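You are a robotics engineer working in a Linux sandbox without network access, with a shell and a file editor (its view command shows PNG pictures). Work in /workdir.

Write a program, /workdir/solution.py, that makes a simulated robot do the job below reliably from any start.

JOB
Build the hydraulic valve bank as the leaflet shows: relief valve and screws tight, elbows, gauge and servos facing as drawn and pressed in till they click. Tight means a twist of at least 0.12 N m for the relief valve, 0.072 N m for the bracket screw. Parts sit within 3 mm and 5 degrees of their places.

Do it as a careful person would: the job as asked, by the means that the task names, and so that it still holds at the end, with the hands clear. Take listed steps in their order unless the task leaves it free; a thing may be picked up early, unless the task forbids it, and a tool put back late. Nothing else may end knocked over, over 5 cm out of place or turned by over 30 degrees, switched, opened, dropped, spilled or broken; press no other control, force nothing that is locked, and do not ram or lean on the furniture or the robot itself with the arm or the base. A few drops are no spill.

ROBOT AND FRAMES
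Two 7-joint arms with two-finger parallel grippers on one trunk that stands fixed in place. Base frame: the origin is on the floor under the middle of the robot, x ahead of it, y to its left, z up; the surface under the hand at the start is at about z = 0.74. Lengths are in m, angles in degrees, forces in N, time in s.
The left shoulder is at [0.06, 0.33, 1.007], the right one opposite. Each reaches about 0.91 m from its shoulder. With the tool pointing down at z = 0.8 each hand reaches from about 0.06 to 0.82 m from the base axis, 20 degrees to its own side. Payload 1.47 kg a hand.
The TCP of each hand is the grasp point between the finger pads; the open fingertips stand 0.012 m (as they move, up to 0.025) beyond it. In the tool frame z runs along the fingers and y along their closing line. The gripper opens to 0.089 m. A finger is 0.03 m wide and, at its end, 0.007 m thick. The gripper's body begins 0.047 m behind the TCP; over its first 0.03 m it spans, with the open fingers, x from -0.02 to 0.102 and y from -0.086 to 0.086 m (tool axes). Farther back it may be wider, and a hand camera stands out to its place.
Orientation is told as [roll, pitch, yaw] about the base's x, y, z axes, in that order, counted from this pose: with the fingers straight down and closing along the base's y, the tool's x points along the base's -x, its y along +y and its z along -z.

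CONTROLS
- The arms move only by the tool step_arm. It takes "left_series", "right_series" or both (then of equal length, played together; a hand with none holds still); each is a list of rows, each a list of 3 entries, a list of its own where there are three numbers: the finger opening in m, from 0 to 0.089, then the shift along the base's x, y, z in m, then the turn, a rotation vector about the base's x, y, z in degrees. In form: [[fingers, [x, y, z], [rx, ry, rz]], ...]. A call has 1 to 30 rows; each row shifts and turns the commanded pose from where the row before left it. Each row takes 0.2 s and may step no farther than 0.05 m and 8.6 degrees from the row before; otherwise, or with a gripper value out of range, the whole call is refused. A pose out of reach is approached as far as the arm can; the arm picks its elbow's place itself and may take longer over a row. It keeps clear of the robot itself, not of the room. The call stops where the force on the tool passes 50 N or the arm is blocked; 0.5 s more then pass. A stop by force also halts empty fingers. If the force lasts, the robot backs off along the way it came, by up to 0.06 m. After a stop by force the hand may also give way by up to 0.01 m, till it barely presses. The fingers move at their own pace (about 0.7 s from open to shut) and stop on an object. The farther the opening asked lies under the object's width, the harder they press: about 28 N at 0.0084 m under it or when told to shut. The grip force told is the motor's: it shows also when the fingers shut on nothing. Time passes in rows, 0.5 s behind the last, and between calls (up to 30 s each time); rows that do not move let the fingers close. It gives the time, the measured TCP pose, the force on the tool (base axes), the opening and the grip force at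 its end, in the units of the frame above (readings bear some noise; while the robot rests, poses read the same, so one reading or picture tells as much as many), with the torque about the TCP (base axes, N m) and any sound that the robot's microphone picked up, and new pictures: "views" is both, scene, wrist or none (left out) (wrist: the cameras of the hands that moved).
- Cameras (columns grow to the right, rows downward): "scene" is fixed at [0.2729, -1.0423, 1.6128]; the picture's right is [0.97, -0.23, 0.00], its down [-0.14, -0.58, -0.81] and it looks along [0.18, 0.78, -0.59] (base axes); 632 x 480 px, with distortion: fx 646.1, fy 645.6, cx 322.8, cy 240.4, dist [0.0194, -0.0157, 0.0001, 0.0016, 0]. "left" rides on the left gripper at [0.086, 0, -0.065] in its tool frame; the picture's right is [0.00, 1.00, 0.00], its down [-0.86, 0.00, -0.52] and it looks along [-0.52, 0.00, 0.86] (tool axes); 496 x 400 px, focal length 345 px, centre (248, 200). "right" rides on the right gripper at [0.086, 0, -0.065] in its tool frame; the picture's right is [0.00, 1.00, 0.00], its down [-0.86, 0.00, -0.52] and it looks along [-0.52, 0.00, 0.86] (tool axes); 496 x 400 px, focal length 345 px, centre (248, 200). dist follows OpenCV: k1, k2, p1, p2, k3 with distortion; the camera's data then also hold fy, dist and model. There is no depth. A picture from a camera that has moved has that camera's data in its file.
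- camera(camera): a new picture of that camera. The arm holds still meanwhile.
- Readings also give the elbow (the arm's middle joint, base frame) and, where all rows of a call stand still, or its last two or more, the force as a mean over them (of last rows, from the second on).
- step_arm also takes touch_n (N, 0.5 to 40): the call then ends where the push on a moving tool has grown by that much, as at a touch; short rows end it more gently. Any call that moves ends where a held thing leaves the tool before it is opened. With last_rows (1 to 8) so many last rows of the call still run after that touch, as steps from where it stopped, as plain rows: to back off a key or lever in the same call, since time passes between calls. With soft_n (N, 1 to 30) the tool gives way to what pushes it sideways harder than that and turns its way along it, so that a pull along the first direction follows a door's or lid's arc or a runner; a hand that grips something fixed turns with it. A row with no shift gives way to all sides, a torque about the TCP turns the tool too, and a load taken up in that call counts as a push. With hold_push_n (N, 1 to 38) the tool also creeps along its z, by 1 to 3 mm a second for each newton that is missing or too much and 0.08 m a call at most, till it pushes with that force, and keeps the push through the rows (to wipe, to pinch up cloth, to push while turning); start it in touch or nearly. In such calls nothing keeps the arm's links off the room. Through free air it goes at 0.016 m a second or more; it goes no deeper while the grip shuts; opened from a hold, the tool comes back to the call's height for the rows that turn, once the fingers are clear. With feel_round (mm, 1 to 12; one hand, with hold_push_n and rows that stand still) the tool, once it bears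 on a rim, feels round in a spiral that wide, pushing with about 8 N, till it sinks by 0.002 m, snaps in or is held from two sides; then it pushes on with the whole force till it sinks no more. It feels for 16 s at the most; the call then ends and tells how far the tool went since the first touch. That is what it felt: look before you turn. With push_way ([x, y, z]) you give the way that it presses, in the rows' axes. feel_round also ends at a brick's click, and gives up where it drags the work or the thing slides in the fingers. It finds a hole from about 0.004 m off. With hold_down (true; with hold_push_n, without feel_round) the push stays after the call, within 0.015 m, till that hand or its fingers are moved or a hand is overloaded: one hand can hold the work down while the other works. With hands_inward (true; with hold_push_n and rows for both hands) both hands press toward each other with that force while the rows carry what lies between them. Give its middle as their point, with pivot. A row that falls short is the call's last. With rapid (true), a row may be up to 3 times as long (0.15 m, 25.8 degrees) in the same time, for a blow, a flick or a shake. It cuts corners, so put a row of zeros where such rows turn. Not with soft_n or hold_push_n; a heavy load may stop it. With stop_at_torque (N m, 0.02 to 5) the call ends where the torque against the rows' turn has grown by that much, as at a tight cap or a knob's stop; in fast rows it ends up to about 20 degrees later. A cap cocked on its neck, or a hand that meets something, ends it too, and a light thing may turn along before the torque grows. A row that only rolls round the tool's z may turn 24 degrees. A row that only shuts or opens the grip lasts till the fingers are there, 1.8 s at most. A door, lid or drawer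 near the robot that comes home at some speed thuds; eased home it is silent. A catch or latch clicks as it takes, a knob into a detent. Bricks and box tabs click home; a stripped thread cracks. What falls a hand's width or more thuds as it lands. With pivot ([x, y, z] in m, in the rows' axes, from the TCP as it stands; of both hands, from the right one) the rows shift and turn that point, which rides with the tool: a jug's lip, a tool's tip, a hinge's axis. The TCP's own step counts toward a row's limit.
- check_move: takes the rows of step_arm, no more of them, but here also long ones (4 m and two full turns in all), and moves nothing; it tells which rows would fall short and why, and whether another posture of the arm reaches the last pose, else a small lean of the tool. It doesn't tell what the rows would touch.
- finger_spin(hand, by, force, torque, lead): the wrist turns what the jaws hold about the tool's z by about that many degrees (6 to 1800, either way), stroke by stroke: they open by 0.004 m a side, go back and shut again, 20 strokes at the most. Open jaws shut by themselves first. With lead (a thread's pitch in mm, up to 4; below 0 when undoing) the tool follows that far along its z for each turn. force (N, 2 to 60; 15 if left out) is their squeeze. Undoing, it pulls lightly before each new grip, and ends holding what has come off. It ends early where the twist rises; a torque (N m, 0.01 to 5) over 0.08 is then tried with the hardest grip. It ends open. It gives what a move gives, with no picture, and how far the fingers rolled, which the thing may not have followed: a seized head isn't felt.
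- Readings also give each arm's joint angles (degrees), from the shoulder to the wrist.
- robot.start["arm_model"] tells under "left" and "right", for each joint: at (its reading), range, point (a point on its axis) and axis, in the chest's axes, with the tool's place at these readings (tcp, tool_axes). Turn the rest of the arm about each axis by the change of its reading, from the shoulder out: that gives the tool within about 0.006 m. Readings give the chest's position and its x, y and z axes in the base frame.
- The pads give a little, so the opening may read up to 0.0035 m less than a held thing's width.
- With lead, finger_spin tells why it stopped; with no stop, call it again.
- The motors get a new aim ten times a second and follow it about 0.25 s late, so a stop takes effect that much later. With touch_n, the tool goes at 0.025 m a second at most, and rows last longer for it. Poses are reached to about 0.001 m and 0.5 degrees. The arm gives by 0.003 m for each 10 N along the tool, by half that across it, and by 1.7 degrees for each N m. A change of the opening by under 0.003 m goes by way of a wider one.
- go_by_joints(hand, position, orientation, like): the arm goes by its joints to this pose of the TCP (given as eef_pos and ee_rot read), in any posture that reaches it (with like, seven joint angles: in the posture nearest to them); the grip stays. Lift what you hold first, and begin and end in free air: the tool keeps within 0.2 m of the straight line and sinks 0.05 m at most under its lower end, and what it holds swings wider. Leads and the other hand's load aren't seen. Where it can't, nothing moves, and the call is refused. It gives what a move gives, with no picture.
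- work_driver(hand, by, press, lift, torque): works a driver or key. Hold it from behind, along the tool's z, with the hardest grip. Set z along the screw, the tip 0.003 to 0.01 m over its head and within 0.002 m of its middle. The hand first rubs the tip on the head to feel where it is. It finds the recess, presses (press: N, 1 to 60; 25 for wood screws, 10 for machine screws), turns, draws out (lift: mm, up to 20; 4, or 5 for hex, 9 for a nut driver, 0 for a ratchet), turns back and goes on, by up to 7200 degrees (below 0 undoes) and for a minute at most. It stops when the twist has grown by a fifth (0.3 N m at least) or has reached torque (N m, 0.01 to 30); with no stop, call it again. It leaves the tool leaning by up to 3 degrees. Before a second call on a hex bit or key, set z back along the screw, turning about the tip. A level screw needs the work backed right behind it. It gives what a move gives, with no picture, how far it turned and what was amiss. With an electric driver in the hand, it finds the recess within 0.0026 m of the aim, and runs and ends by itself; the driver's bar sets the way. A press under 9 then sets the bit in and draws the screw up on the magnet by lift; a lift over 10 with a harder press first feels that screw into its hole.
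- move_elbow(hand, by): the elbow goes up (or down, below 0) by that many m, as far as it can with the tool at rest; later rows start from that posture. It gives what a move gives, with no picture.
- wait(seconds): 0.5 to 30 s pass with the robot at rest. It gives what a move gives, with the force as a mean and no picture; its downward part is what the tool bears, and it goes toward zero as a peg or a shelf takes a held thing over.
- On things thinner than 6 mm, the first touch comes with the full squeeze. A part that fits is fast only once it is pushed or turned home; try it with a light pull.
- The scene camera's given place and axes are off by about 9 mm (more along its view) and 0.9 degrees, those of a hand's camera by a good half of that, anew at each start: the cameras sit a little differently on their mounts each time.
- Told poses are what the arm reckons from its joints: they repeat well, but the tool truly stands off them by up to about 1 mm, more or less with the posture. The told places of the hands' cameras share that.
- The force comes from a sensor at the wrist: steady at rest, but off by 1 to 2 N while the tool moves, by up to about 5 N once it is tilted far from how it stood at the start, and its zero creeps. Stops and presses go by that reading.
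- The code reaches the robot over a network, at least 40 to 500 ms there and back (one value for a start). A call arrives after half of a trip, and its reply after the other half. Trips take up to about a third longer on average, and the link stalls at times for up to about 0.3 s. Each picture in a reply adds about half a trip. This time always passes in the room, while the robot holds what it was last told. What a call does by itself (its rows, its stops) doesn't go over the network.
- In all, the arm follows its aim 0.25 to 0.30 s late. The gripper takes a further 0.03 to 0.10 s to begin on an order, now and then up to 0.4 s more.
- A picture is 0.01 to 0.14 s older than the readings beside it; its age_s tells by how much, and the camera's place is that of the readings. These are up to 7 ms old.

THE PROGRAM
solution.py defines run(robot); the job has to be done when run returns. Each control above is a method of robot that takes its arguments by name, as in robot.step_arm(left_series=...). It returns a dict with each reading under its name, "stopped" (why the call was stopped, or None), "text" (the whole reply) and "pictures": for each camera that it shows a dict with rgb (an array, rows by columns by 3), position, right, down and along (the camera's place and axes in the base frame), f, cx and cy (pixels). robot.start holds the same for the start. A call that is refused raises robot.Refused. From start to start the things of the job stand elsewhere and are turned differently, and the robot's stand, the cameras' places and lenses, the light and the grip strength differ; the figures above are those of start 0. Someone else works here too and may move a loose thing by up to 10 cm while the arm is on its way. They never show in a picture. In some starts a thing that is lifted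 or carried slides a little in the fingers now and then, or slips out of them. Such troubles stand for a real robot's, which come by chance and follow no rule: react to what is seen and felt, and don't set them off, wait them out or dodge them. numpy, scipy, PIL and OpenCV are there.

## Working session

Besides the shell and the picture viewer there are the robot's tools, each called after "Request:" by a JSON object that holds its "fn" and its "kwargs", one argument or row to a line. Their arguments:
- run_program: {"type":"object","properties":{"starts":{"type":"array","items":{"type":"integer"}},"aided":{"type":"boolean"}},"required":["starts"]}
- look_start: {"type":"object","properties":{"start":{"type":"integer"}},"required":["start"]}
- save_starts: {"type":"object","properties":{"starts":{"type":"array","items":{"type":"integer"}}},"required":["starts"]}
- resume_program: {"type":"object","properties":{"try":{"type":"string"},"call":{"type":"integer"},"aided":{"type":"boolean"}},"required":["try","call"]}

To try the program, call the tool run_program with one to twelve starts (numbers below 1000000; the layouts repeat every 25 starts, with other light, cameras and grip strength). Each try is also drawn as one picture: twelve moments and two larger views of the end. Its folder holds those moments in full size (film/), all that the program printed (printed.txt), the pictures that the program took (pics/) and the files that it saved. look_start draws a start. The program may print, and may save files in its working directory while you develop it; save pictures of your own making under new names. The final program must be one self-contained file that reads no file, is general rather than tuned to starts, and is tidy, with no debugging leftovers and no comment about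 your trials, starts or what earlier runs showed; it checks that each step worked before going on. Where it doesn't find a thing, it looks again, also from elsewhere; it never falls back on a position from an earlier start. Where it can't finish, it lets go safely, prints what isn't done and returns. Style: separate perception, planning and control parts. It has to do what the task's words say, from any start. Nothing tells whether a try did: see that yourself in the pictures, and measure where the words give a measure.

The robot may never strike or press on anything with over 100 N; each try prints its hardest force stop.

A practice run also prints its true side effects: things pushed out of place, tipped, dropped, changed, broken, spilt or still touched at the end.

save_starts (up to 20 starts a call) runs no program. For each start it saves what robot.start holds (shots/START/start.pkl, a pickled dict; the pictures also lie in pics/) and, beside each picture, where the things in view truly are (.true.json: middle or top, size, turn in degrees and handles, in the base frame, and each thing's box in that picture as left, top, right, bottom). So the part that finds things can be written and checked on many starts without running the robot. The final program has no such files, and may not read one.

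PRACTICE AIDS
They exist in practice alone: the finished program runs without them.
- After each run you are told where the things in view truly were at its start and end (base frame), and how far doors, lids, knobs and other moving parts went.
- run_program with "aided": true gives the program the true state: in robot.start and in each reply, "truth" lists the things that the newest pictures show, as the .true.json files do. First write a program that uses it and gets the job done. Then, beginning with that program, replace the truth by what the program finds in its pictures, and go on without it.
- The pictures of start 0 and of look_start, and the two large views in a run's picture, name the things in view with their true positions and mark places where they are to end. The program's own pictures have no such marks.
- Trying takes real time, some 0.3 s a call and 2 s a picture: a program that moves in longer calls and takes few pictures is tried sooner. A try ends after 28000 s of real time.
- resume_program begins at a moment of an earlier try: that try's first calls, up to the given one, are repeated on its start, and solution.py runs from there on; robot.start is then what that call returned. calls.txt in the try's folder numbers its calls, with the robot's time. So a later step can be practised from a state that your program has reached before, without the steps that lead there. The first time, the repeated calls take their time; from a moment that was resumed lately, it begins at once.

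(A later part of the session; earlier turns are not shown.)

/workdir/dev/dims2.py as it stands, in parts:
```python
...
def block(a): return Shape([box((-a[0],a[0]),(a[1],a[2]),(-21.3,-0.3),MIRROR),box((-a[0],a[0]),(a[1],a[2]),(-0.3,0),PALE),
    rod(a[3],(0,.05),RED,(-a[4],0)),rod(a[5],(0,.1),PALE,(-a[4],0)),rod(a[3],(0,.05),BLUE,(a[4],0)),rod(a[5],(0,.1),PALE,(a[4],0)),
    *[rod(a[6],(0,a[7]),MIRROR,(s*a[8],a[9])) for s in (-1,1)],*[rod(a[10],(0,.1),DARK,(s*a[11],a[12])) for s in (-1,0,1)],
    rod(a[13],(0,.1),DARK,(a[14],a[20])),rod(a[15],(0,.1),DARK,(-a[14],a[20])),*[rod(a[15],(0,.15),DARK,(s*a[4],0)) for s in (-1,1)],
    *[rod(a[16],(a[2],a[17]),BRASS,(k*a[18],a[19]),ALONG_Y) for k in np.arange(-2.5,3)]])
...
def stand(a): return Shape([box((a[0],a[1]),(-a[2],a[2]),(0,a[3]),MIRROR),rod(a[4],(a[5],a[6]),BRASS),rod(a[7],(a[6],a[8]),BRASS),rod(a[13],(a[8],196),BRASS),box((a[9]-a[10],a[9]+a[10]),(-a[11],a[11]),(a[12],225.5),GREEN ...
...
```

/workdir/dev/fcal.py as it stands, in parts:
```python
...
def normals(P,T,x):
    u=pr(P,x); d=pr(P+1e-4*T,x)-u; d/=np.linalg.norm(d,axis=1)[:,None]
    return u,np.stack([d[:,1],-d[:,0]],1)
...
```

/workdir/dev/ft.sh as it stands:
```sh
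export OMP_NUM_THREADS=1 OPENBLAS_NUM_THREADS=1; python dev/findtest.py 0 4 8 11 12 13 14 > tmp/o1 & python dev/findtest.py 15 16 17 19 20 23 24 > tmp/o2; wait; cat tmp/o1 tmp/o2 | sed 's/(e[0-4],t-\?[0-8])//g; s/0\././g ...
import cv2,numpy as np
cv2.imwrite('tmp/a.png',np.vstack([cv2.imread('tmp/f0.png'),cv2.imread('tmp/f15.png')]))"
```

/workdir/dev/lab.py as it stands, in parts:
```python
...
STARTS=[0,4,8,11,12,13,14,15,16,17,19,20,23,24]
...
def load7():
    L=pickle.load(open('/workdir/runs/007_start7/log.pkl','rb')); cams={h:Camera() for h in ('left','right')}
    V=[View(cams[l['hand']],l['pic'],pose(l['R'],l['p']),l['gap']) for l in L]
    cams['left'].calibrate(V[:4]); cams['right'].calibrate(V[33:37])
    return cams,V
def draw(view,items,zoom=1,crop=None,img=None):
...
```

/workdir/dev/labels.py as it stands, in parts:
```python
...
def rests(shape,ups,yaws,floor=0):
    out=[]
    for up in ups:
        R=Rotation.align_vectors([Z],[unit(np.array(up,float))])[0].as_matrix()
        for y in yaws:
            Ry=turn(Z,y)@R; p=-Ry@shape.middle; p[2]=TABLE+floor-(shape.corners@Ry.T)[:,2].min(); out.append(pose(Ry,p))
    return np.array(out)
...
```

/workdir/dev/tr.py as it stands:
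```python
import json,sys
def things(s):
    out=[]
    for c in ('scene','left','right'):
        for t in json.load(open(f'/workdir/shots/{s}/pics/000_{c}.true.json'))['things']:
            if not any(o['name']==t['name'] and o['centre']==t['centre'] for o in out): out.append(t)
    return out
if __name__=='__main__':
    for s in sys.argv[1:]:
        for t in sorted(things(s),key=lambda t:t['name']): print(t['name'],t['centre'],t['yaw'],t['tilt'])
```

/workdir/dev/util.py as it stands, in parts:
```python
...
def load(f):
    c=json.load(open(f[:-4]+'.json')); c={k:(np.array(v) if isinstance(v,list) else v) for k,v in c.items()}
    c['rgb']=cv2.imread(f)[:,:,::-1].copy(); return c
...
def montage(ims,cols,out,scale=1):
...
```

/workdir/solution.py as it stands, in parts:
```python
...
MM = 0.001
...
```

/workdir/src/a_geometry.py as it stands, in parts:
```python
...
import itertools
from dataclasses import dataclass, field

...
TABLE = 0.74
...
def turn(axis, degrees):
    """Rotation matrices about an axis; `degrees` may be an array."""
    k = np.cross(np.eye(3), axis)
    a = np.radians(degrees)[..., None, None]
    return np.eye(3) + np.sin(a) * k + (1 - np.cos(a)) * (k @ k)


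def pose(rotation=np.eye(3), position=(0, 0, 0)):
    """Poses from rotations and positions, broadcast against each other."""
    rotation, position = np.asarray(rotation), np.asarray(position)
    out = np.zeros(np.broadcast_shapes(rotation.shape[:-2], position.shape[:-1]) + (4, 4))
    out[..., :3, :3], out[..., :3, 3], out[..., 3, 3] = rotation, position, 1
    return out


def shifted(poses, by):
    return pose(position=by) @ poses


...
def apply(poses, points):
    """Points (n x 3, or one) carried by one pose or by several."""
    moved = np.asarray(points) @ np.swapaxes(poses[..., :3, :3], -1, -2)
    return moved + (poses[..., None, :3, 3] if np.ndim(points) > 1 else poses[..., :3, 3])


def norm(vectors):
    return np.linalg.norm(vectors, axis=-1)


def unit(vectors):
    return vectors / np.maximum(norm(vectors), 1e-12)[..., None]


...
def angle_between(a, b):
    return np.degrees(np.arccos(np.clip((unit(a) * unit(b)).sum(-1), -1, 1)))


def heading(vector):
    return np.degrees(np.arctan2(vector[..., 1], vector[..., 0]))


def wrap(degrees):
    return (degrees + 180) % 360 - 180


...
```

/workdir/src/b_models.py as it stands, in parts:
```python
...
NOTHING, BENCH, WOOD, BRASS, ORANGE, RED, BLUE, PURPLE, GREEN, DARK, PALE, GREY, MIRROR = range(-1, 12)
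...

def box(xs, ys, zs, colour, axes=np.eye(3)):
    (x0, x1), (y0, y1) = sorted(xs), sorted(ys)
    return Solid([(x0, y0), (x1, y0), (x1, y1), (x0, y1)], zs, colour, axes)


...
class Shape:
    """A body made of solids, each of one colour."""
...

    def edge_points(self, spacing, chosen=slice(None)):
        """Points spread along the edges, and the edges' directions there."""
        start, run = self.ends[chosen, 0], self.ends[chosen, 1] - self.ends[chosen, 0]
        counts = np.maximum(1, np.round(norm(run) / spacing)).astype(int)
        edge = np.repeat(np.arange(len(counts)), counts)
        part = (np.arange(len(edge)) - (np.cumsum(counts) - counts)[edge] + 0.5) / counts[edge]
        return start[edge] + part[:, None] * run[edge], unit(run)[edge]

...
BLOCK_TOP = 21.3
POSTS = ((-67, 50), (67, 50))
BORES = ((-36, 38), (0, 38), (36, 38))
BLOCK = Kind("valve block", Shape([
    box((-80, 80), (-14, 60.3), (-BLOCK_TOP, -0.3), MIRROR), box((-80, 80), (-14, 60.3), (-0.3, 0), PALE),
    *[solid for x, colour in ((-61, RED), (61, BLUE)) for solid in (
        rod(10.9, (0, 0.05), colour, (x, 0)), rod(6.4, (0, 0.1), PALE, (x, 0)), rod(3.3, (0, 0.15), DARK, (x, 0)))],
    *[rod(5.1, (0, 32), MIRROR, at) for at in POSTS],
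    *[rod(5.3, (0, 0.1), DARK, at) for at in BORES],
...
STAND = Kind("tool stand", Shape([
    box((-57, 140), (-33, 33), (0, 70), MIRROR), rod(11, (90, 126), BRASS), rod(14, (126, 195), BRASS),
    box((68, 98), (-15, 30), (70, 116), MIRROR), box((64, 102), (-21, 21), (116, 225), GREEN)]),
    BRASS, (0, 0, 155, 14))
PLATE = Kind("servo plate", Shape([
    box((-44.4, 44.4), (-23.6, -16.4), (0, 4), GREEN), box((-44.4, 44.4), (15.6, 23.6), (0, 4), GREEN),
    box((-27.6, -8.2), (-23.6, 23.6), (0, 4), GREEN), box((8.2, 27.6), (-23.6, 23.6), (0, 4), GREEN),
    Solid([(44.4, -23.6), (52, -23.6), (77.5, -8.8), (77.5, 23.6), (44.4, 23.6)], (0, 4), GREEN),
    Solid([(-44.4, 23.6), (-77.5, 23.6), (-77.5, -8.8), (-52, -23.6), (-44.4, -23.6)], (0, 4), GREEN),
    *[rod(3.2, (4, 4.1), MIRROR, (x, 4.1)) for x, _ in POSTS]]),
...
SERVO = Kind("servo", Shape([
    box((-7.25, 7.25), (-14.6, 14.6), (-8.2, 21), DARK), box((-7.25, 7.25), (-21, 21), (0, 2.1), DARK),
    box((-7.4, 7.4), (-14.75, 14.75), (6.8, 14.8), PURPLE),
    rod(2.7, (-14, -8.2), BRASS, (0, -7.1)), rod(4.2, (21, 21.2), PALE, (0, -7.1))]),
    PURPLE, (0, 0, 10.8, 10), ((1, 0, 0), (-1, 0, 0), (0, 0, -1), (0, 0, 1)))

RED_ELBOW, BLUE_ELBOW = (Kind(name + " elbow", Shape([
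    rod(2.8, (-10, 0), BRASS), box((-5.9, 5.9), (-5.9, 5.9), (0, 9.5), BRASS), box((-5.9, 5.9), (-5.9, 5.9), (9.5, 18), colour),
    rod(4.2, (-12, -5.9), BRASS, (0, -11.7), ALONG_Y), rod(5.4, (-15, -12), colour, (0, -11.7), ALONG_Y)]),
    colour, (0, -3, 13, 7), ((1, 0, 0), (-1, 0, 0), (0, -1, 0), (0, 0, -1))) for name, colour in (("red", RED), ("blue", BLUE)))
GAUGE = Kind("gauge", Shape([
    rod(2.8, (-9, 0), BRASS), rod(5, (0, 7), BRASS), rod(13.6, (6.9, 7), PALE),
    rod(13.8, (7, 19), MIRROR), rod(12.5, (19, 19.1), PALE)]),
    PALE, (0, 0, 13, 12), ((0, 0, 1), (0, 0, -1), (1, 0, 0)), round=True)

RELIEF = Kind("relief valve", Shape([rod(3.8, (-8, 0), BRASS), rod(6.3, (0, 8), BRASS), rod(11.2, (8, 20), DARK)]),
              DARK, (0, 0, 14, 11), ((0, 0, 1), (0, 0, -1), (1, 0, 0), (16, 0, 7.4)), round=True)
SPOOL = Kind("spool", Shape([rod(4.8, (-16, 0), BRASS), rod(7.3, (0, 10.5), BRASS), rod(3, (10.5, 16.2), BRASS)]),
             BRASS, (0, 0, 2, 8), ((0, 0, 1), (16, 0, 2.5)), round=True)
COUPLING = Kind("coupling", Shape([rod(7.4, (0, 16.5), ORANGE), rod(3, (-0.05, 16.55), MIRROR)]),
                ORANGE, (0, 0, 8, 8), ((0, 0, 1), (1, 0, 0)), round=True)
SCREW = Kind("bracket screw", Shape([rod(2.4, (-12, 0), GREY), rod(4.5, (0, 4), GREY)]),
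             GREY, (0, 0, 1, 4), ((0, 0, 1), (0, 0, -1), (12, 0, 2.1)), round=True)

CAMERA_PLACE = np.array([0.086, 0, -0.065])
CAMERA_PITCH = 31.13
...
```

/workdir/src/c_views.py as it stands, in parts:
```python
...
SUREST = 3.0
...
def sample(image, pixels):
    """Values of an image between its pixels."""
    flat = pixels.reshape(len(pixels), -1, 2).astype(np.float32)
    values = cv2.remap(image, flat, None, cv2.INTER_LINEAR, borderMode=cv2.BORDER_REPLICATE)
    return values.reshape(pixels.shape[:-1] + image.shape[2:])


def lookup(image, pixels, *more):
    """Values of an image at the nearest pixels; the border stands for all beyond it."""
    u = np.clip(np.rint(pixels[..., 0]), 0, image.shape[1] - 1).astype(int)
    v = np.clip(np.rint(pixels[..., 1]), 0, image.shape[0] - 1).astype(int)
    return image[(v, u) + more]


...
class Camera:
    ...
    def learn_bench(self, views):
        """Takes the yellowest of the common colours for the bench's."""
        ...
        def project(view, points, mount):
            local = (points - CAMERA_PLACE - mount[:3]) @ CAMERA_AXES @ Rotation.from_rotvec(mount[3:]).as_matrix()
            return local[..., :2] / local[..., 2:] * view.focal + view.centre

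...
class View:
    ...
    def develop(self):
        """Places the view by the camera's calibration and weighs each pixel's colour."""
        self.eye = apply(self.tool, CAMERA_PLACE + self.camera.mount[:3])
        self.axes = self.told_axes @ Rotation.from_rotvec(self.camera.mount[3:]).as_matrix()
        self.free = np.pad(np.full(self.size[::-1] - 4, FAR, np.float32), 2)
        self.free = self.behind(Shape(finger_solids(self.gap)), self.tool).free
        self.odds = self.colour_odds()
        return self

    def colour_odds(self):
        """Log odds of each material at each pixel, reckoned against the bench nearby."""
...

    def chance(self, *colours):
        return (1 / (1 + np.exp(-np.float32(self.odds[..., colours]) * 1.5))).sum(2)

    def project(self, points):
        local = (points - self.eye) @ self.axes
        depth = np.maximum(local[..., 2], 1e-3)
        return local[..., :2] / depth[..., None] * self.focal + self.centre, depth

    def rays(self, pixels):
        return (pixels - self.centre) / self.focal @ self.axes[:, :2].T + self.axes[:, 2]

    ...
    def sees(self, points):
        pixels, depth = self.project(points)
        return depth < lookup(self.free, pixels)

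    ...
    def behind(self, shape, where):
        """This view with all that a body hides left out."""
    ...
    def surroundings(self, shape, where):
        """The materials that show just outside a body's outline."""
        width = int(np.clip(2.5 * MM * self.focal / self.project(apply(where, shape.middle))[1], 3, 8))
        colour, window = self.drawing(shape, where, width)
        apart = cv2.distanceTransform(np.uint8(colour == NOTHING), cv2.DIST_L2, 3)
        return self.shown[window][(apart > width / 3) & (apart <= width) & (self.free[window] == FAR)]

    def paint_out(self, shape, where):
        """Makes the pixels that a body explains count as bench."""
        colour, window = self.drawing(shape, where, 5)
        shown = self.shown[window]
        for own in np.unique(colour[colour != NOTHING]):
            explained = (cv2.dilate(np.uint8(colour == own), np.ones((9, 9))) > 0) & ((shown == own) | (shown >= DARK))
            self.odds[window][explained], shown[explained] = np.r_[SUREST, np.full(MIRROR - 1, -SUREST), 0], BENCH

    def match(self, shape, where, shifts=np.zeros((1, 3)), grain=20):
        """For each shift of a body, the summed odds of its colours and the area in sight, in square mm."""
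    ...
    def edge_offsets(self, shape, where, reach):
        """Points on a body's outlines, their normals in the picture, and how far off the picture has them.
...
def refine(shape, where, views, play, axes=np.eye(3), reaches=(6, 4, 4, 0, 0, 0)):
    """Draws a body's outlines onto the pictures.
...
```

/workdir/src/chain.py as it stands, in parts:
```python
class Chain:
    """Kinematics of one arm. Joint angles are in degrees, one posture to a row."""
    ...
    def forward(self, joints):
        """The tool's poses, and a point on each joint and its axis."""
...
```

View /workdir/tmp/a.png

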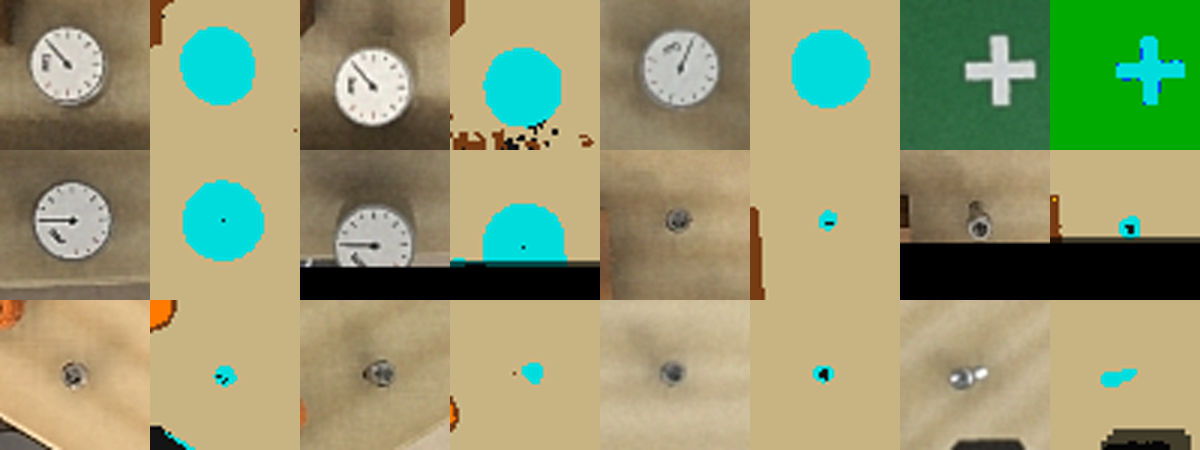

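```bash
cd /workdir; cat > tmp/t.py <<'E'
exec(open('dev/lab.py').read()); exec(open('src/chain.py').read())
cams,V=load7()
for h in cams: cams[h].learn_bench([v for v in V if v.camera is cams[h]])
w=pose(turn(Z,-95.2),np.array([672.15,-21.02,753.7])*MM)
REST=Shape([box((-52,52),(-23.6,23.6),(-14,0),MIRROR),box((-53,53),(-23.7,23.7),(-14,-10),WOOD)])
ims=[]
c=[(i,v.develop()) for i,v in enumerate(V)]
c=[(i,v) for i,v in c if v.sees(w[:3,3]) and norm(v.eye-w[:3,3])<0.3]
c.sort(key=lambda iv:-angle_between(iv[1].eye-w[:3,3],Z))
print([(i,int(angle_between(v.eye-w[:3,3],Z))) for i,v in c])
for i,v in c[:3]: ims.append(draw(v,[],2,(w[:3,3],130))[130:390])
for i,v in c[:3]: ims.append(draw(v,[(REST,w)],2,(w[:3,3],130))[130:390])
montage(ims,3,'tmp/a.png')
st=pickle.load(open('shots/0/start.pkl','rb')); C=Chain(st,'left'); print(C.low,C.high)
for j4 in (90,120,140,150,160,170):
    T,p,a=C.forward(np.array([[0,20,0,j4,0,60,0.]])); print(j4,norm(p[0,5]-C.shoulder).round(3),end='; ')
T,p,a=C.forward(np.array([[0,20,0,90,0,70,0.]])); print((p[0]*1000).round(),a[0].round(1),T[0,:3,3]*1000)
E
python tmp/t.py; grep -h -i "rolled\|stroke" runs/01*/printed.txt | head -5 | cut -c1-420
```

```text
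[(44, 78), (25, 59), (47, 50), (17, 50), (45, 49), (15, 49), (22, 48), (20, 48), (21, 48), (19, 48), (18, 48), (48, 45), (49, 44), (26, 39), (23, 36), (24, 29)]
[-175. -116. -175.   -3. -175.  -95. -175.] [175. 118. 175. 181. 175. 178. 175.]
90 0.542; 120 0.431; 140 0.342; 150 0.293; 160 0.243; 170 0.191; [[  60.  330. 1007.]
 [  60.  330. 1007.]
 [ 160.  330. 1282.]
 [ 209.  330. 1264.]
 [ 558.  330. 1220.]
 [ 558.  330. 1220.]
 [ 634.  330. 1123.]] [[ 0.   0.  -1. ]
 [-0.   1.   0. ]
 [-0.3 -0.  -0.9]
 [-0.   1.  -0. ]
 [-0.9 -0.   0.3]
 [-0.   1.  -0. ]
 [ 0.   0.   1. ]] [633.71 330.13 973.07]
spin t168.8 e(-0.2,0.8,-1.3) f[0.3 0.  1.3] tz0.0 g0.0 fingers rolled: 0.0|strokes: 0|stopped: the jaws are shut, and hold nothing
spin t222.5 e(-4.8,1.9,5.9) f[0.  0.1 0.4] tz-0.01 g0.0144 fingers rolled: 720.0|strokes: 5
spin t272.1 e(-5.0,2.1,4.4) f[0.1 0.1 0.3] tz0.0 g0.0144 fingers rolled: 720.0|strokes: 6
spin t321.8 e(-7.3,2.3,3.7) f[-0.1  0.2  1.3] tz0.0 g0.0144 fingers rolled: 720.0|strokes: 6
spin t334.9 e(-6.3,2.1,3.9) f[0.1 0.1 0.2] tz0.0 g0.0148 fingers rolled: 18.0|strokes: 2|stopped: the twist at the wrist rose to the torque asked for
```

View /workdir/tmp/a.png

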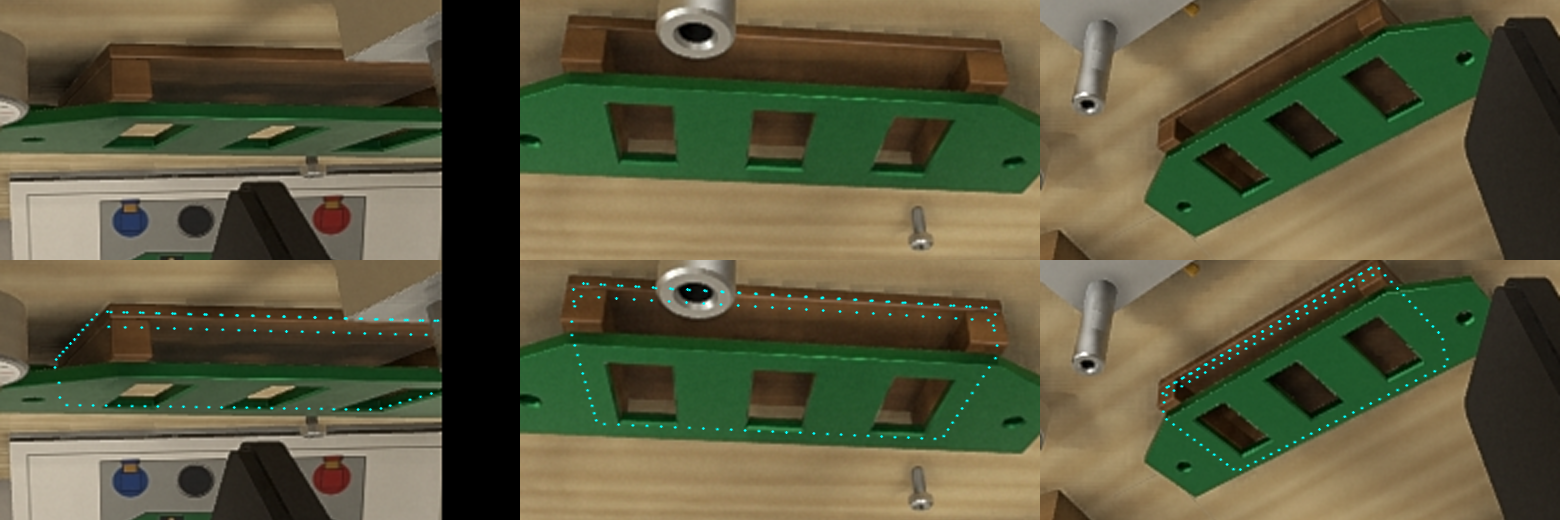

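```bash
cd /workdir; df -h . | tail -1; cat > src/d_search.py <<'E'

PLAN_CELL = 2 * MM
PLAN = np.moveaxis(np.mgrid[-0.1:1.1:PLAN_CELL, -0.9:0.8:PLAN_CELL], 0, -1)
FLAT = (3, 3, 0.4, 0.5, 0.5, 10)
LEANING = (4, 4, 4, 20, 20, 20)
LEAST_MERIT = 0.42
RACK_HEIGHT = 23 * MM


@dataclass(eq=False)
class Thing:
    kind: Kind
    pose: np.ndarray
    merit: float = 0.0

    @property
    def middle(self):
        return apply(self.pose, self.kind.shape.middle)


def plan_cells(points, cell=PLAN_CELL):
    """Where points are on the plan of the bench, as pixels of a map."""
    return ((points[..., :2] - PLAN[0, 0] + (PLAN_CELL - cell) / 2) / cell)[..., ::-1]


def on_plan(view, image, height):
    """An image (0 to 1) laid onto the plan at a height over the bench, and where the view reaches."""
    steps = np.array([Y * PLAN_CELL, X * PLAN_CELL, np.r_[PLAN[0, 0], TABLE + height] - view.eye])
    lens = np.array([[view.focal, 0, view.centre[0]], [0, view.focal, view.centre[1]], [0, 0, 1]])
    depth = (TABLE + height - view.eye[2]) / np.minimum(view.falls, -1e-3)
    reached = (depth > 0) & (depth < view.free)
    layers = np.dstack([image * reached, reached]).astype(np.float32)
    return cv2.warpPerspective(layers, lens @ (steps @ view.axes).T, PLAN.shape[1::-1], flags=cv2.WARP_INVERSE_MAP | cv2.INTER_LINEAR)


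def votes(views, image_of, height):
    """For each cell of the plan, the mean of what the views show there at a height, and how many reach it."""
    total = sum(on_plan(view, image_of(view), height) for view in views)
    return total[..., 0] / np.maximum(total[..., 1], 1), total[..., 1]


def blurred(plan, radius):
    return cv2.GaussianBlur(plan, (0, 0), radius / PLAN_CELL)


def bench_outline(views):
    """The corners of the bench top, as cells of the plan."""
    yellow = votes(views, lambda view: (view.shown == BENCH) & (view.colour[..., 1] - view.colour[..., 0] > -0.05), 0)[0]
    top = cv2.morphologyEx(np.uint8(blurred(yellow, 4 * MM) > 0.55), cv2.MORPH_OPEN, np.ones((9, 9)))
    _, patches, sizes, _ = cv2.connectedComponentsWithStats(top)
    return cv2.convexHull(cv2.findNonZero(np.uint8(patches == 1 + sizes[1:, cv2.CC_STAT_AREA].argmax())))[:, 0]


def filled(outline):
    return cv2.fillConvexPoly(np.zeros(PLAN.shape[:2], np.uint8), cv2.convexHull(np.int32(outline)), 1)


def carve(views, outline):
    """How high the furniture may be over each cell, given where the views see past it."""
    origin = plan_cells(np.zeros(3))
    solid = filled(np.vstack([outline, origin + 4 * (outline - origin)])) > 0
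    heights = np.zeros(PLAN.shape[:2], np.float32)
    levels = np.array([6, 14, 23, 35, 50, 70, 95, 120, 150, 190, 240, 300]) * MM
    for level, above in zip(levels, levels[1:]):
        low = BENCH if level < RACK_HEIGHT else WOOD
        taken, count = votes(views, lambda view: (view.shown > low) & (view.shown != MIRROR), level)
        clear = votes(views, lambda view: view.shown <= low, level)[0]
        solid &= (taken > 2.5 * clear + 0.02) | ((count < 0.5) & ((heights > 0) | (filled(outline) == 0)))
        solid = cv2.morphologyEx(np.uint8(solid), cv2.MORPH_OPEN, np.ones((3, 3))) > 0
        heights[solid] = above
    return heights


def resting(kind, ups, step, floor=0):
    """Poses of a thing that lies with these directions up, its mark over the origin."""
    turns = np.vstack([turn(Z, np.arange(0, 1 if kind.round and not any(up[:2]) else 360, step))
                       @ Rotation.align_vectors([Z], [unit(np.array(up, float))])[0].as_matrix() for up in ups])
    places = -turns @ np.multiply(kind.mark[:3], MM)
    places[:, 2] = TABLE + floor * MM - (turns[:, 2] @ kind.shape.corners.T).min(1)
    return pose(turns, places)


def all_round(kind):
    """Directions all round a thing, some 30 degrees apart."""
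    return [turn(Z, yaw) @ turn(Y, pitch) @ Z for pitch in range(0, 181, 30)
            for yaw in np.linspace(0, 360, 1 if kind.round else 1 + int(11 * np.sin(np.radians(pitch))), endpoint=False)]


def best_views(views, point, most=4):
    """The nearest views of a point; all by one camera, where that has two."""
    seeing = sorted((view for view in views if view.sees(point + 12 * MM * np.array([X, -X, Y, -Y])).sum() > 2),
                    key=lambda view: norm(view.eye - point))
    for view in seeing:
        same = [other for other in seeing if other.camera is view.camera]
        if len(same) > 1:
            return same[:most]
    return seeing[:most]


def weigh(kind, where, views, apart=True):
    """A thing at this pose, with how well the views bear it out (1 at best). One that lies `apart` has bench round it."""
    shape = kind.shape
    score, area = np.sum([view.match(shape, where, grain=32) for view in views], 0)[:, 0]
    offsets, sharpness = np.hstack([view.edge_offsets(shape, where, 0)[2:] for view in views])
    if not (area and len(offsets)):
        return Thing(kind, where)
    merit = 0.5 + 0.5 * score / (SUREST * (area + 0.03 * len(views) * (shape.radius / MM) ** 2))
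    merit *= min(1, 0.25 + 0.5 * np.mean(sharpness * np.exp(-(offsets / 1.5) ** 2)))
    if apart:
        around = np.concatenate([view.surroundings(shape, where) for view in views] + [[BENCH]])
        own = np.isin(around, (DARK, PALE) if kind.colour == GREY else kind.colour)
        merit *= np.clip(0.5 + np.isin(around, (BENCH, WOOD, MIRROR)).mean(), 0, 1) * max(0, 1 - 2.5 * own.mean())
    return Thing(kind, where, merit)


def fit_at(kind, spot, views, floors):
    """The pose that explains the views best, of a thing whose mark is near a spot."""
    def best(poses, rises, keep, play):
        across = np.linspace(-1, 1, 7) * np.clip(0.9 * kind.mark[3], 6, 18)
        shifts = np.array(list(itertools.product(across, across, rises))) * MM
        found = search(kind.shape, shifted(poses, spot * [1, 1, 0]), views, shifts, keep)
        return max((weigh(kind, refine(kind.shape, where, views, play), views) for where in found), key=merit_of)

    step = np.clip(0.35 / kind.shape.radius, 5, 20)
    thing = best(np.vstack([resting(kind, kind.rests, step, floor) for floor in floors]), (0,), 3, FLAT)
    if 0.25 < thing.merit < 0.68 and len(views) > 1 and kind is not SCREW and len(kind.rests) > 1:
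        leaning = best(resting(kind, all_round(kind), 30), (0, 5, 10), 8, LEANING)
        return leaning if leaning.merit > thing.merit + 0.02 else thing
    return thing


def merit_of(thing):
    return thing.merit


def find(kind, count, views, area, floors=()):
    """Up to so many things of a kind, the surest first. `area` weighs the plan's cells; what is found is painted out."""
    radius, found, fits = kind.mark[3] * MM, [], []
    height = apply(resting(kind, kind.rests[:1], 360, kind.floors[0])[0], np.multiply(kind.mark[:3], MM))[2] - TABLE
    share = votes(views, lambda view: view.chance(kind.colour), height)[0]
    strength = (blurred(share, 0.6 * radius) - 2 * blurred(share, 2 * radius)) * area
    peaks = (strength == cv2.dilate(strength, np.ones((7, 7)))) & (strength > 0.03)
    for spot in PLAN[peaks][np.argsort(-strength[peaks])][:count + 4]:
        spot = np.r_[spot, TABLE + height]
        near = best_views(views, spot)
        if near and all(norm(spot - other.middle) > 0.5 * kind.shape.radius for other in fits):
            fits.append(fit_at(kind, spot, near, kind.floors + floors))
            fits[-1].merit *= lookup(area, plan_cells(spot))
    for thing in sorted(fits, key=merit_of, reverse=True):
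        if thing.merit > LEAST_MERIT and len(found) < count and all(norm(thing.middle - other.middle) > 9 * MM for other in found):
            found.append(thing)
            for view in views:
                view.paint_out(kind.shape, thing.pose)
    return found


def follow(thing, views, play, reach=6, axes=np.eye(3), apart=True):
    """A thing found again near where it was, within `reach` mm along the first two of `axes`."""
    across = np.linspace(-reach, reach, 9) * MM
    shifts = np.array(list(itertools.product(across, across, [0]))) @ axes.T
    starts = [thing.pose] + search(thing.kind.shape, [thing.pose], views, shifts, 1)
    fits = [weigh(thing.kind, refine(thing.kind.shape, where, views, play, axes), views, apart) for where in starts]
    return fits[1] if fits[1].merit > fits[0].merit + 0.02 else fits[0]


def read_dial(gauge, views):
    """The gauge with its pose turned about its axis as the needle shows, or None where no view has the dial."""
    angles = np.arange(0, 360, 1.5)
    ring = turn(Z, angles) @ X
    points = apply(gauge.pose, ((ring[:, None] * np.linspace(3, 9, 9)[:, None] + 19.3 * Z) * MM).reshape(-1, 3))
    seeing = [view for view in views if angle_between(view.eye - gauge.middle, gauge.pose[:3, 2]) < 62 and view.sees(points).all()]
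    if not seeing:
        return None
    view = min(seeing, key=lambda other: norm(other.eye - gauge.middle))
    grey = sample(view.rgb.mean(2), view.project(points)[0].reshape(len(angles), -1, 2))
    dark = np.sort(np.median(grey) - grey, 1)[:, :7].mean(1)
    weight = np.clip(dark - 0.5 * dark.max(), 0, None) * (abs(wrap(angles - angles[dark.argmax()])) < 20)
    return Thing(GAUGE, gauge.pose @ pose(turn(Z, heading(weight @ ring) - NEEDLE)), gauge.merit)


class Workbench:
    """What is known of the bench: its furniture, the loose parts, and the block with what is fitted to it."""

    def __init__(self):
        self.outline = self.furniture = self.stand = self.block = None
        self.loose = []
        self.fitted = {}

    def missing(self, kind):
        wanted = sum(seat.kind is kind and seat not in self.fitted for seat in SEATS)
        return wanted - sum(thing.kind is kind for thing in self.loose)

    def fit(self, seat, place):
        """Notes a part in its seat, at a pose in the block's frame; None takes it out."""
        self.fitted[seat] = place
        self.fitted = {seat: place for seat, place in self.fitted.items() if place is not None}
        parts = [solid.moved(place) for seat, place in self.fitted.items() for solid in seat.kind.shape.solids]
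        self.block = Thing(replace(BLOCK, shape=Shape(BLOCK.shape.solids + parts)), self.block.pose)

    def area(self):
        """How likely each cell is to hold a part."""
        area = np.float32(cv2.dilate(filled(self.outline), np.ones((7, 7))))
        if self.block:
            area *= np.clip(1.9 - 2 * norm(PLAN - self.block.middle[:2]), 0.5, 1)
        return area

    def cleared(self, views, spared=None):
        """Copies of the views in which the known things hide what is behind them and count for nothing."""
        views = [view.behind(self.stand.kind.shape, self.stand.pose) if self.stand else view for view in views]
        views = [view.copy() for view in views]
        for thing, view in itertools.product([self.block] + self.loose, views):
            if thing and thing is not spared:
                view.paint_out(thing.kind.shape, thing.pose)
        return views

    def survey(self, views):
        """Takes in the whole bench anew."""
        kind = self.block.kind if self.block else BLOCK
        self.outline, self.loose, self.block, self.stand = bench_outline(views), [], None, None
        self.block, = find(kind, 1, self.cleared(views), self.area()) or [None]
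        self.stand, = find(STAND, 1, self.cleared(views), self.area()) or [None]
        views = self.cleared(views)
        for kind in PARTS:
            self.loose += find(kind, self.missing(kind), views, self.area()) if self.missing(kind) else []
        self.furniture = carve(views, self.outline)
        for plate in (thing for thing in self.loose if thing.kind is PLATE):
            hollow = filled(plan_cells(apply(plate.pose, box((-38, 38), (-42, 42), (0, 1), WOOD).corners))) > 0
            self.furniture[hollow & (self.furniture <= RACK_HEIGHT + MM)] = 0

    def search(self, kind, views):
        """Looks for the missing parts of a kind, also on top of the racks and of the block."""
        self.loose += find(kind, self.missing(kind), self.cleared(views), self.area(), (BLOCK_TOP,))

    def heights(self, spared=None):
        """The height of all that stands on the bench, on a plan with cells of 1 mm."""
        heights = cv2.resize(self.furniture, None, fx=2, fy=2, interpolation=cv2.INTER_NEAREST) + TABLE
        things = [thing for thing in [self.block, self.stand] + self.loose if thing and thing is not spared]
        solids = [apply(thing.pose, solid.corners) for thing in things for solid in thing.kind.shape.solids]
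        tops = np.zeros_like(heights)
        for corners in sorted(solids, key=lambda points: points[:, 2].max()):
            cv2.fillConvexPoly(tops, cv2.convexHull(np.int32(plan_cells(corners, MM) * 16)), corners[:, 2].max(), shift=4)
        return np.maximum(heights, tops)
E
python - <<'E'
s=open('/workdir/src/a_geometry.py').read()
s=s.replace("from dataclasses import dataclass, field","from dataclasses import dataclass, replace")
open('/workdir/src/a_geometry.py','w').write(s)
s=open('/workdir/src/b_models.py').read()
s=s.replace('''

def box(xs''','''
    def moved(self, where):
        solid, rotation = copy.copy(self), where[:3, :3].T
        solid.corners, solid.ends = apply(where, self.corners), self.ends @ rotation + where[:3, 3]
        solid.normals, solid.sides = self.normals @ rotation, self.sides @ rotation
        solid.offsets = self.offsets + solid.normals @ where[:3, 3]
        return solid


def box(xs''',1)
s=s.replace('''    def edge_points(self''','''    def depth_inside(self, points):
        """How deep points lie in the body; below 0 outside it."""
        return (self.offsets - np.tensordot(np.float32(points), self.normals, (-1, -1))).min(-1).max(-1)

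    def skin(self, spacing):
        """Points spread over the whole surface."""
        grid = np.stack(np.meshgrid(*map(np.arange, self.corners.min(0), self.corners.max(0), [spacing] * 3)), -1).reshape(-1, 1, 3)
        depths = self.offsets - np.tensordot(grid[:, 0], self.normals, (-1, -1))
        point, solid = np.nonzero(abs(depths.min(2)) < spacing / 2)
        face = depths[point, solid].argmin(1)
        faces = grid[point, 0] + self.normals[solid, face] * depths[point, solid, face, None]
        points = np.vstack([self.corners, self.edge_points(spacing)[0], faces])
        points = points[abs(self.depth_inside(points)) < 0.1 * MM]
        return points[np.unique(np.round(points / spacing * 1.5), axis=0, return_index=True)[1]]

    def edge_points(self''')
s=s.replace("((1, 0, 0), (-1, 0, 0), (0, 0, -1), (0, 0, 1)))","((1, 0, 0), (-1, 0, 0), (0, 0, -1)))")
s=s.replace("PALE, (0, 0, 13, 12), ((0, 0, 1)","PALE, (0, 0, 16, 12), ((0, 0, 1)")
s=s.replace('''CAMERA_PLACE = np.array''','''PARTS = (PLATE, SERVO, RED_ELBOW, BLUE_ELBOW, COUPLING, RELIEF, GAUGE, SPOOL, SCREW)
NEEDLE = 0


@dataclass(eq=False)
class Seat:
    """A place on the block, in mm, and the kind of part that belongs there."""
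    name: str
    kind: Kind
    place: tuple


def row(kind, y, z):
    return [Seat(f"{kind.name} {n + 1}", kind, (x, y, z)) for n, (x, _) in enumerate(BORES)]


PLATE_TOP = 36.8
SEATS = (
    Seat("relief valve", RELIEF, (21, 0, 0)), *row(SPOOL, 38, 0), *row(COUPLING, 38, 10.5),
    Seat("gauge", GAUGE, (-21, 0, 0)), Seat("blue elbow", BLUE_ELBOW, (61, 0, 0)), Seat("red elbow", RED_ELBOW, (-61, 0, 0)),
    Seat("servo plate", PLATE, (0, 45.8, PLATE_TOP - 4)),
    *[Seat(f"bracket screw {n + 1}", SCREW, (x, y, PLATE_TOP)) for n, (x, y) in enumerate(POSTS)],
    *row(SERVO, 45.2, PLATE_TOP))

CAMERA_PLACE = np.array''')
open('/workdir/src/b_models.py','w').write(s)
s=open('/workdir/src/c_views.py').read()
s=s.replace('''    def chance(self, *colours):
        return (1 / (1 + np.exp(-np.float32(self.odds[..., colours]) * 1.5))).sum(2)
''','''    def copy(self):
        view = copy.copy(self)
        view.odds, view.shown = self.odds.copy(), self.shown.copy()
        return view

    def chance(self, colour):
        return 1 / (1 + np.exp(-1.5 * np.float32(self.odds[..., colour])))
''')
s=s.replace('''        self.odds = self.colour_odds()
''','''        self.falls = np.float32(self.rays(np.mgrid[:self.size[0], :self.size[1]].T)[..., 2])
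        self.odds = self.colour_odds()
''')
s=s.replace('''"""Makes the pixels that a body explains count as bench."""''','''"""Makes the pixels that a body explains count for nothing else."""''')
s=s.replace("np.r_[SUREST, np.full(MIRROR - 1, -SUREST), 0], BENCH","np.r_[np.full(MIRROR, -SUREST / 2), 0], MIRROR")
open('/workdir/src/c_views.py','w').write(s)
E
cat > dev/findtest.py <<'E'
exec(open('dev/lab.py').read())
NAMES={BLOCK:'valve block',PLATE:'servo plate',SERVO:'valve servo',RED_ELBOW:'red elbow',BLUE_ELBOW:'blue elbow',GAUGE:'pressure gauge',RELIEF:'relief valve',SPOOL:'valve spool',COUPLING:'shaft coupling',SCREW:'bracket screw',STAND:'x'}
_fit=fit_at; FITS=[]
def fit_at(*a):
    FITS.append(_fit(*a)); return FITS[-1]
IMS=[]
for s in [int(a) for a in sys.argv[1:]] or STARTS:
    cams,V,T=survey(s); vs=[v.develop() for h in V for v in V[h]]; t0=time.time(); out=[]; FITS.clear()
    W=Workbench(); W.survey(vs); ALL=[t for t in [W.block,W.stand]+W.loose if t]
    for k in (BLOCK,STAND)+PARTS:
        found=[t for t in ALL if t.kind is k]
        tr=[t for t in T if t['name']==NAMES[k]]; txt=[]
        for f in found:
            e=min([(norm(f.middle[:2]-t['centre'][:2])*1000,angle_between(f.pose[:3,2],Z)-t['tilt']) for t in tr] or [(0,0)])
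            txt.append(f"{f.merit:.2f}"+(f"(e{e[0]:.0f},t{e[1]:.0f})" if (e[0]>4.5 or abs(e[1])>8) and k is not SCREW else ''))
            if k is GAUGE:
                d=read_dial(f,vs); txt.append(f"n{wrap(heading(d.pose[:3,0])-tr[0]['yaw']):.0f}" if d else 'nodial')
        wrong=[r.merit for r in FITS if r.kind is k and all(norm(r.middle-f.middle)>max(0.012,k.shape.radius*.8) for f in found)]
        out.append(k.name.split()[-1][:3]+':'+','.join(txt)+('!MISSING' if W.missing(k)>0 or not found else '')+(f"/{max(wrong):.2f}" if wrong and max(wrong)>0.3 else ''))
    print(s,f"{time.time()-t0:.0f}s",' '.join(out))
    pickle.dump(dict(outline=W.outline,furniture=W.furniture,things=[(f.kind.name,f.pose) for f in ALL]),open(f'tmp/found{s}.pkl','wb'))
    h=(W.heights()-TABLE)*1000; im=cv2.applyColorMap(np.uint8(np.clip(np.sqrt(np.maximum(h,0))*15,0,255)),cv2.COLORMAP_TURBO)[...,::-1].copy()
    cv2.polylines(im,[W.outline*2],True,(255,255,255),2); im=im[350:1150,200:1450][::-1,::-1]; IMS.append(cv2.resize(im,None,fx=.32,fy=.32,interpolation=cv2.INTER_AREA))
montage(IMS,4,f'tmp/f{sys.argv[1] if sys.argv[1:] else 0}.png')
E
bash dev/ft.sh
```

```text
/dev/vda        252G  1.9G   80G   3% /
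0 12s blo:.93/.42 sta:.56 pla:.65 ser:.82,.78!MISSING elb:.75(e6,t0) elb:.68 cou:.86,.84,.81 val:.78 gau:.96,n-136/.31 spo:.85,.84,.73 scr:.55,.54
4 13s blo:.94/.48 sta:.53 pla:!MISSING ser:.80,.78,.78 elb:.70 elb:.71 cou:.85,.74,.74 val:.87 gau:.94,n-151/.33 spo:.82,.81,.81 scr:.73,.68/.34
8 14s blo:.93/.42 sta:.59/.33 pla:.74 ser:.83,.82,.79 elb:.70 elb:.68 cou:.85,.82,.81 val:.90 gau:.92,n-137 spo:.91,.89,.86 scr:.65,.61/.32
11 13s blo:.94/.62 sta:.76 pla:!MISSING ser:.87,.80,.74 elb:.73 elb:.67 cou:.80,.79,.78 val:.85 gau:.99,n-139 spo:.85,.84,.70 scr:.71,.68/.34
12 11s blo:.93/.31 sta:.71 pla:.76 ser:.85,.85,.81 elb:.74 elb:.69 cou:.85,.85,.75 val:.81 gau:.98,n-137 spo:.88,.87,.86/.32 scr:.60,.58/.47
13 14s blo:.93/.54 sta:.50 pla:.71 ser:.83,.77,.76 elb:.71(e6,t-8) elb:.72(e5,t0) cou:.80,.78,.78 val:.72 gau:.96,n-138 spo:.83,.68,.58 scr:.70,.70/.45
14 12s blo:.93/.63 sta:.76/.32 pla:.61 ser:.83,.82,.82 elb:.74 elb:.70 cou:.83,.80,.78 val:.81 gau:.98,n-137 spo:.87,.84,.84 scr:.76,.74/.46
15 13s blo:.95/.52 sta:.60 pla:.52 ser:.83,.81,.79 elb:.71 elb:.72(e6,t0) cou:.83,.79,.79 val:.87 gau:.75,nodial spo:.90,.86,.72 scr:.67,.66/.32
16 13s blo:.93/.42 sta:.78/.39 pla:!MISSING ser:.85,.82,.79/.32 elb:.64(e8,t-6) elb:.74(e6,t0)/.64 cou:.80,.80,.76 val:.84 gau:.98,n-140 spo:.90,.89,.87 scr:.62,.59/.31
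17 15s blo:.92/.53 sta:.55/.36 pla:.65 ser:.83,.81,.67 elb:.69 elb:.58(e573,t-0) cou:.84,.83,.78 val:.90 gau:.99,n-139 spo:.87,.87,.86 scr:.60,.53
19 10s blo:.93/.45 sta:.75 pla:.49 ser:.83,.82,.79 elb:.73 elb:.70 cou:.81,.79,.77 val:.87 gau:.98,n-138/.33 spo:.84,.82,.78 scr:.76,.60
20 14s blo:.88/.49 sta:.76 pla:!MISSING ser:.83,.82,.81 elb:.73 elb:.68 cou:.85,.83,.83 val:.83 gau:.99,n-139 spo:.85,.85,.82 scr:.65,.65/.33
23 12s blo:.93/.47 sta:.43 pla:.77 ser:.87,.85,.84/.34 elb:.72 elb:.71 cou:.81,.80,.79/.30 val:.86 gau:.99,n-142 spo:.88,.87,.87 scr:.68,.65/.53
24 15s blo:.93/.44 sta:!MISSING/.42 pla:.45 ser:.81,.80,.79 elb:.68 elb:.68(e7,t-10) cou:.79,.77,.74 val:.81 gau:.93,n-136 spo:.85,.82,.80 scr:.69,.64
```

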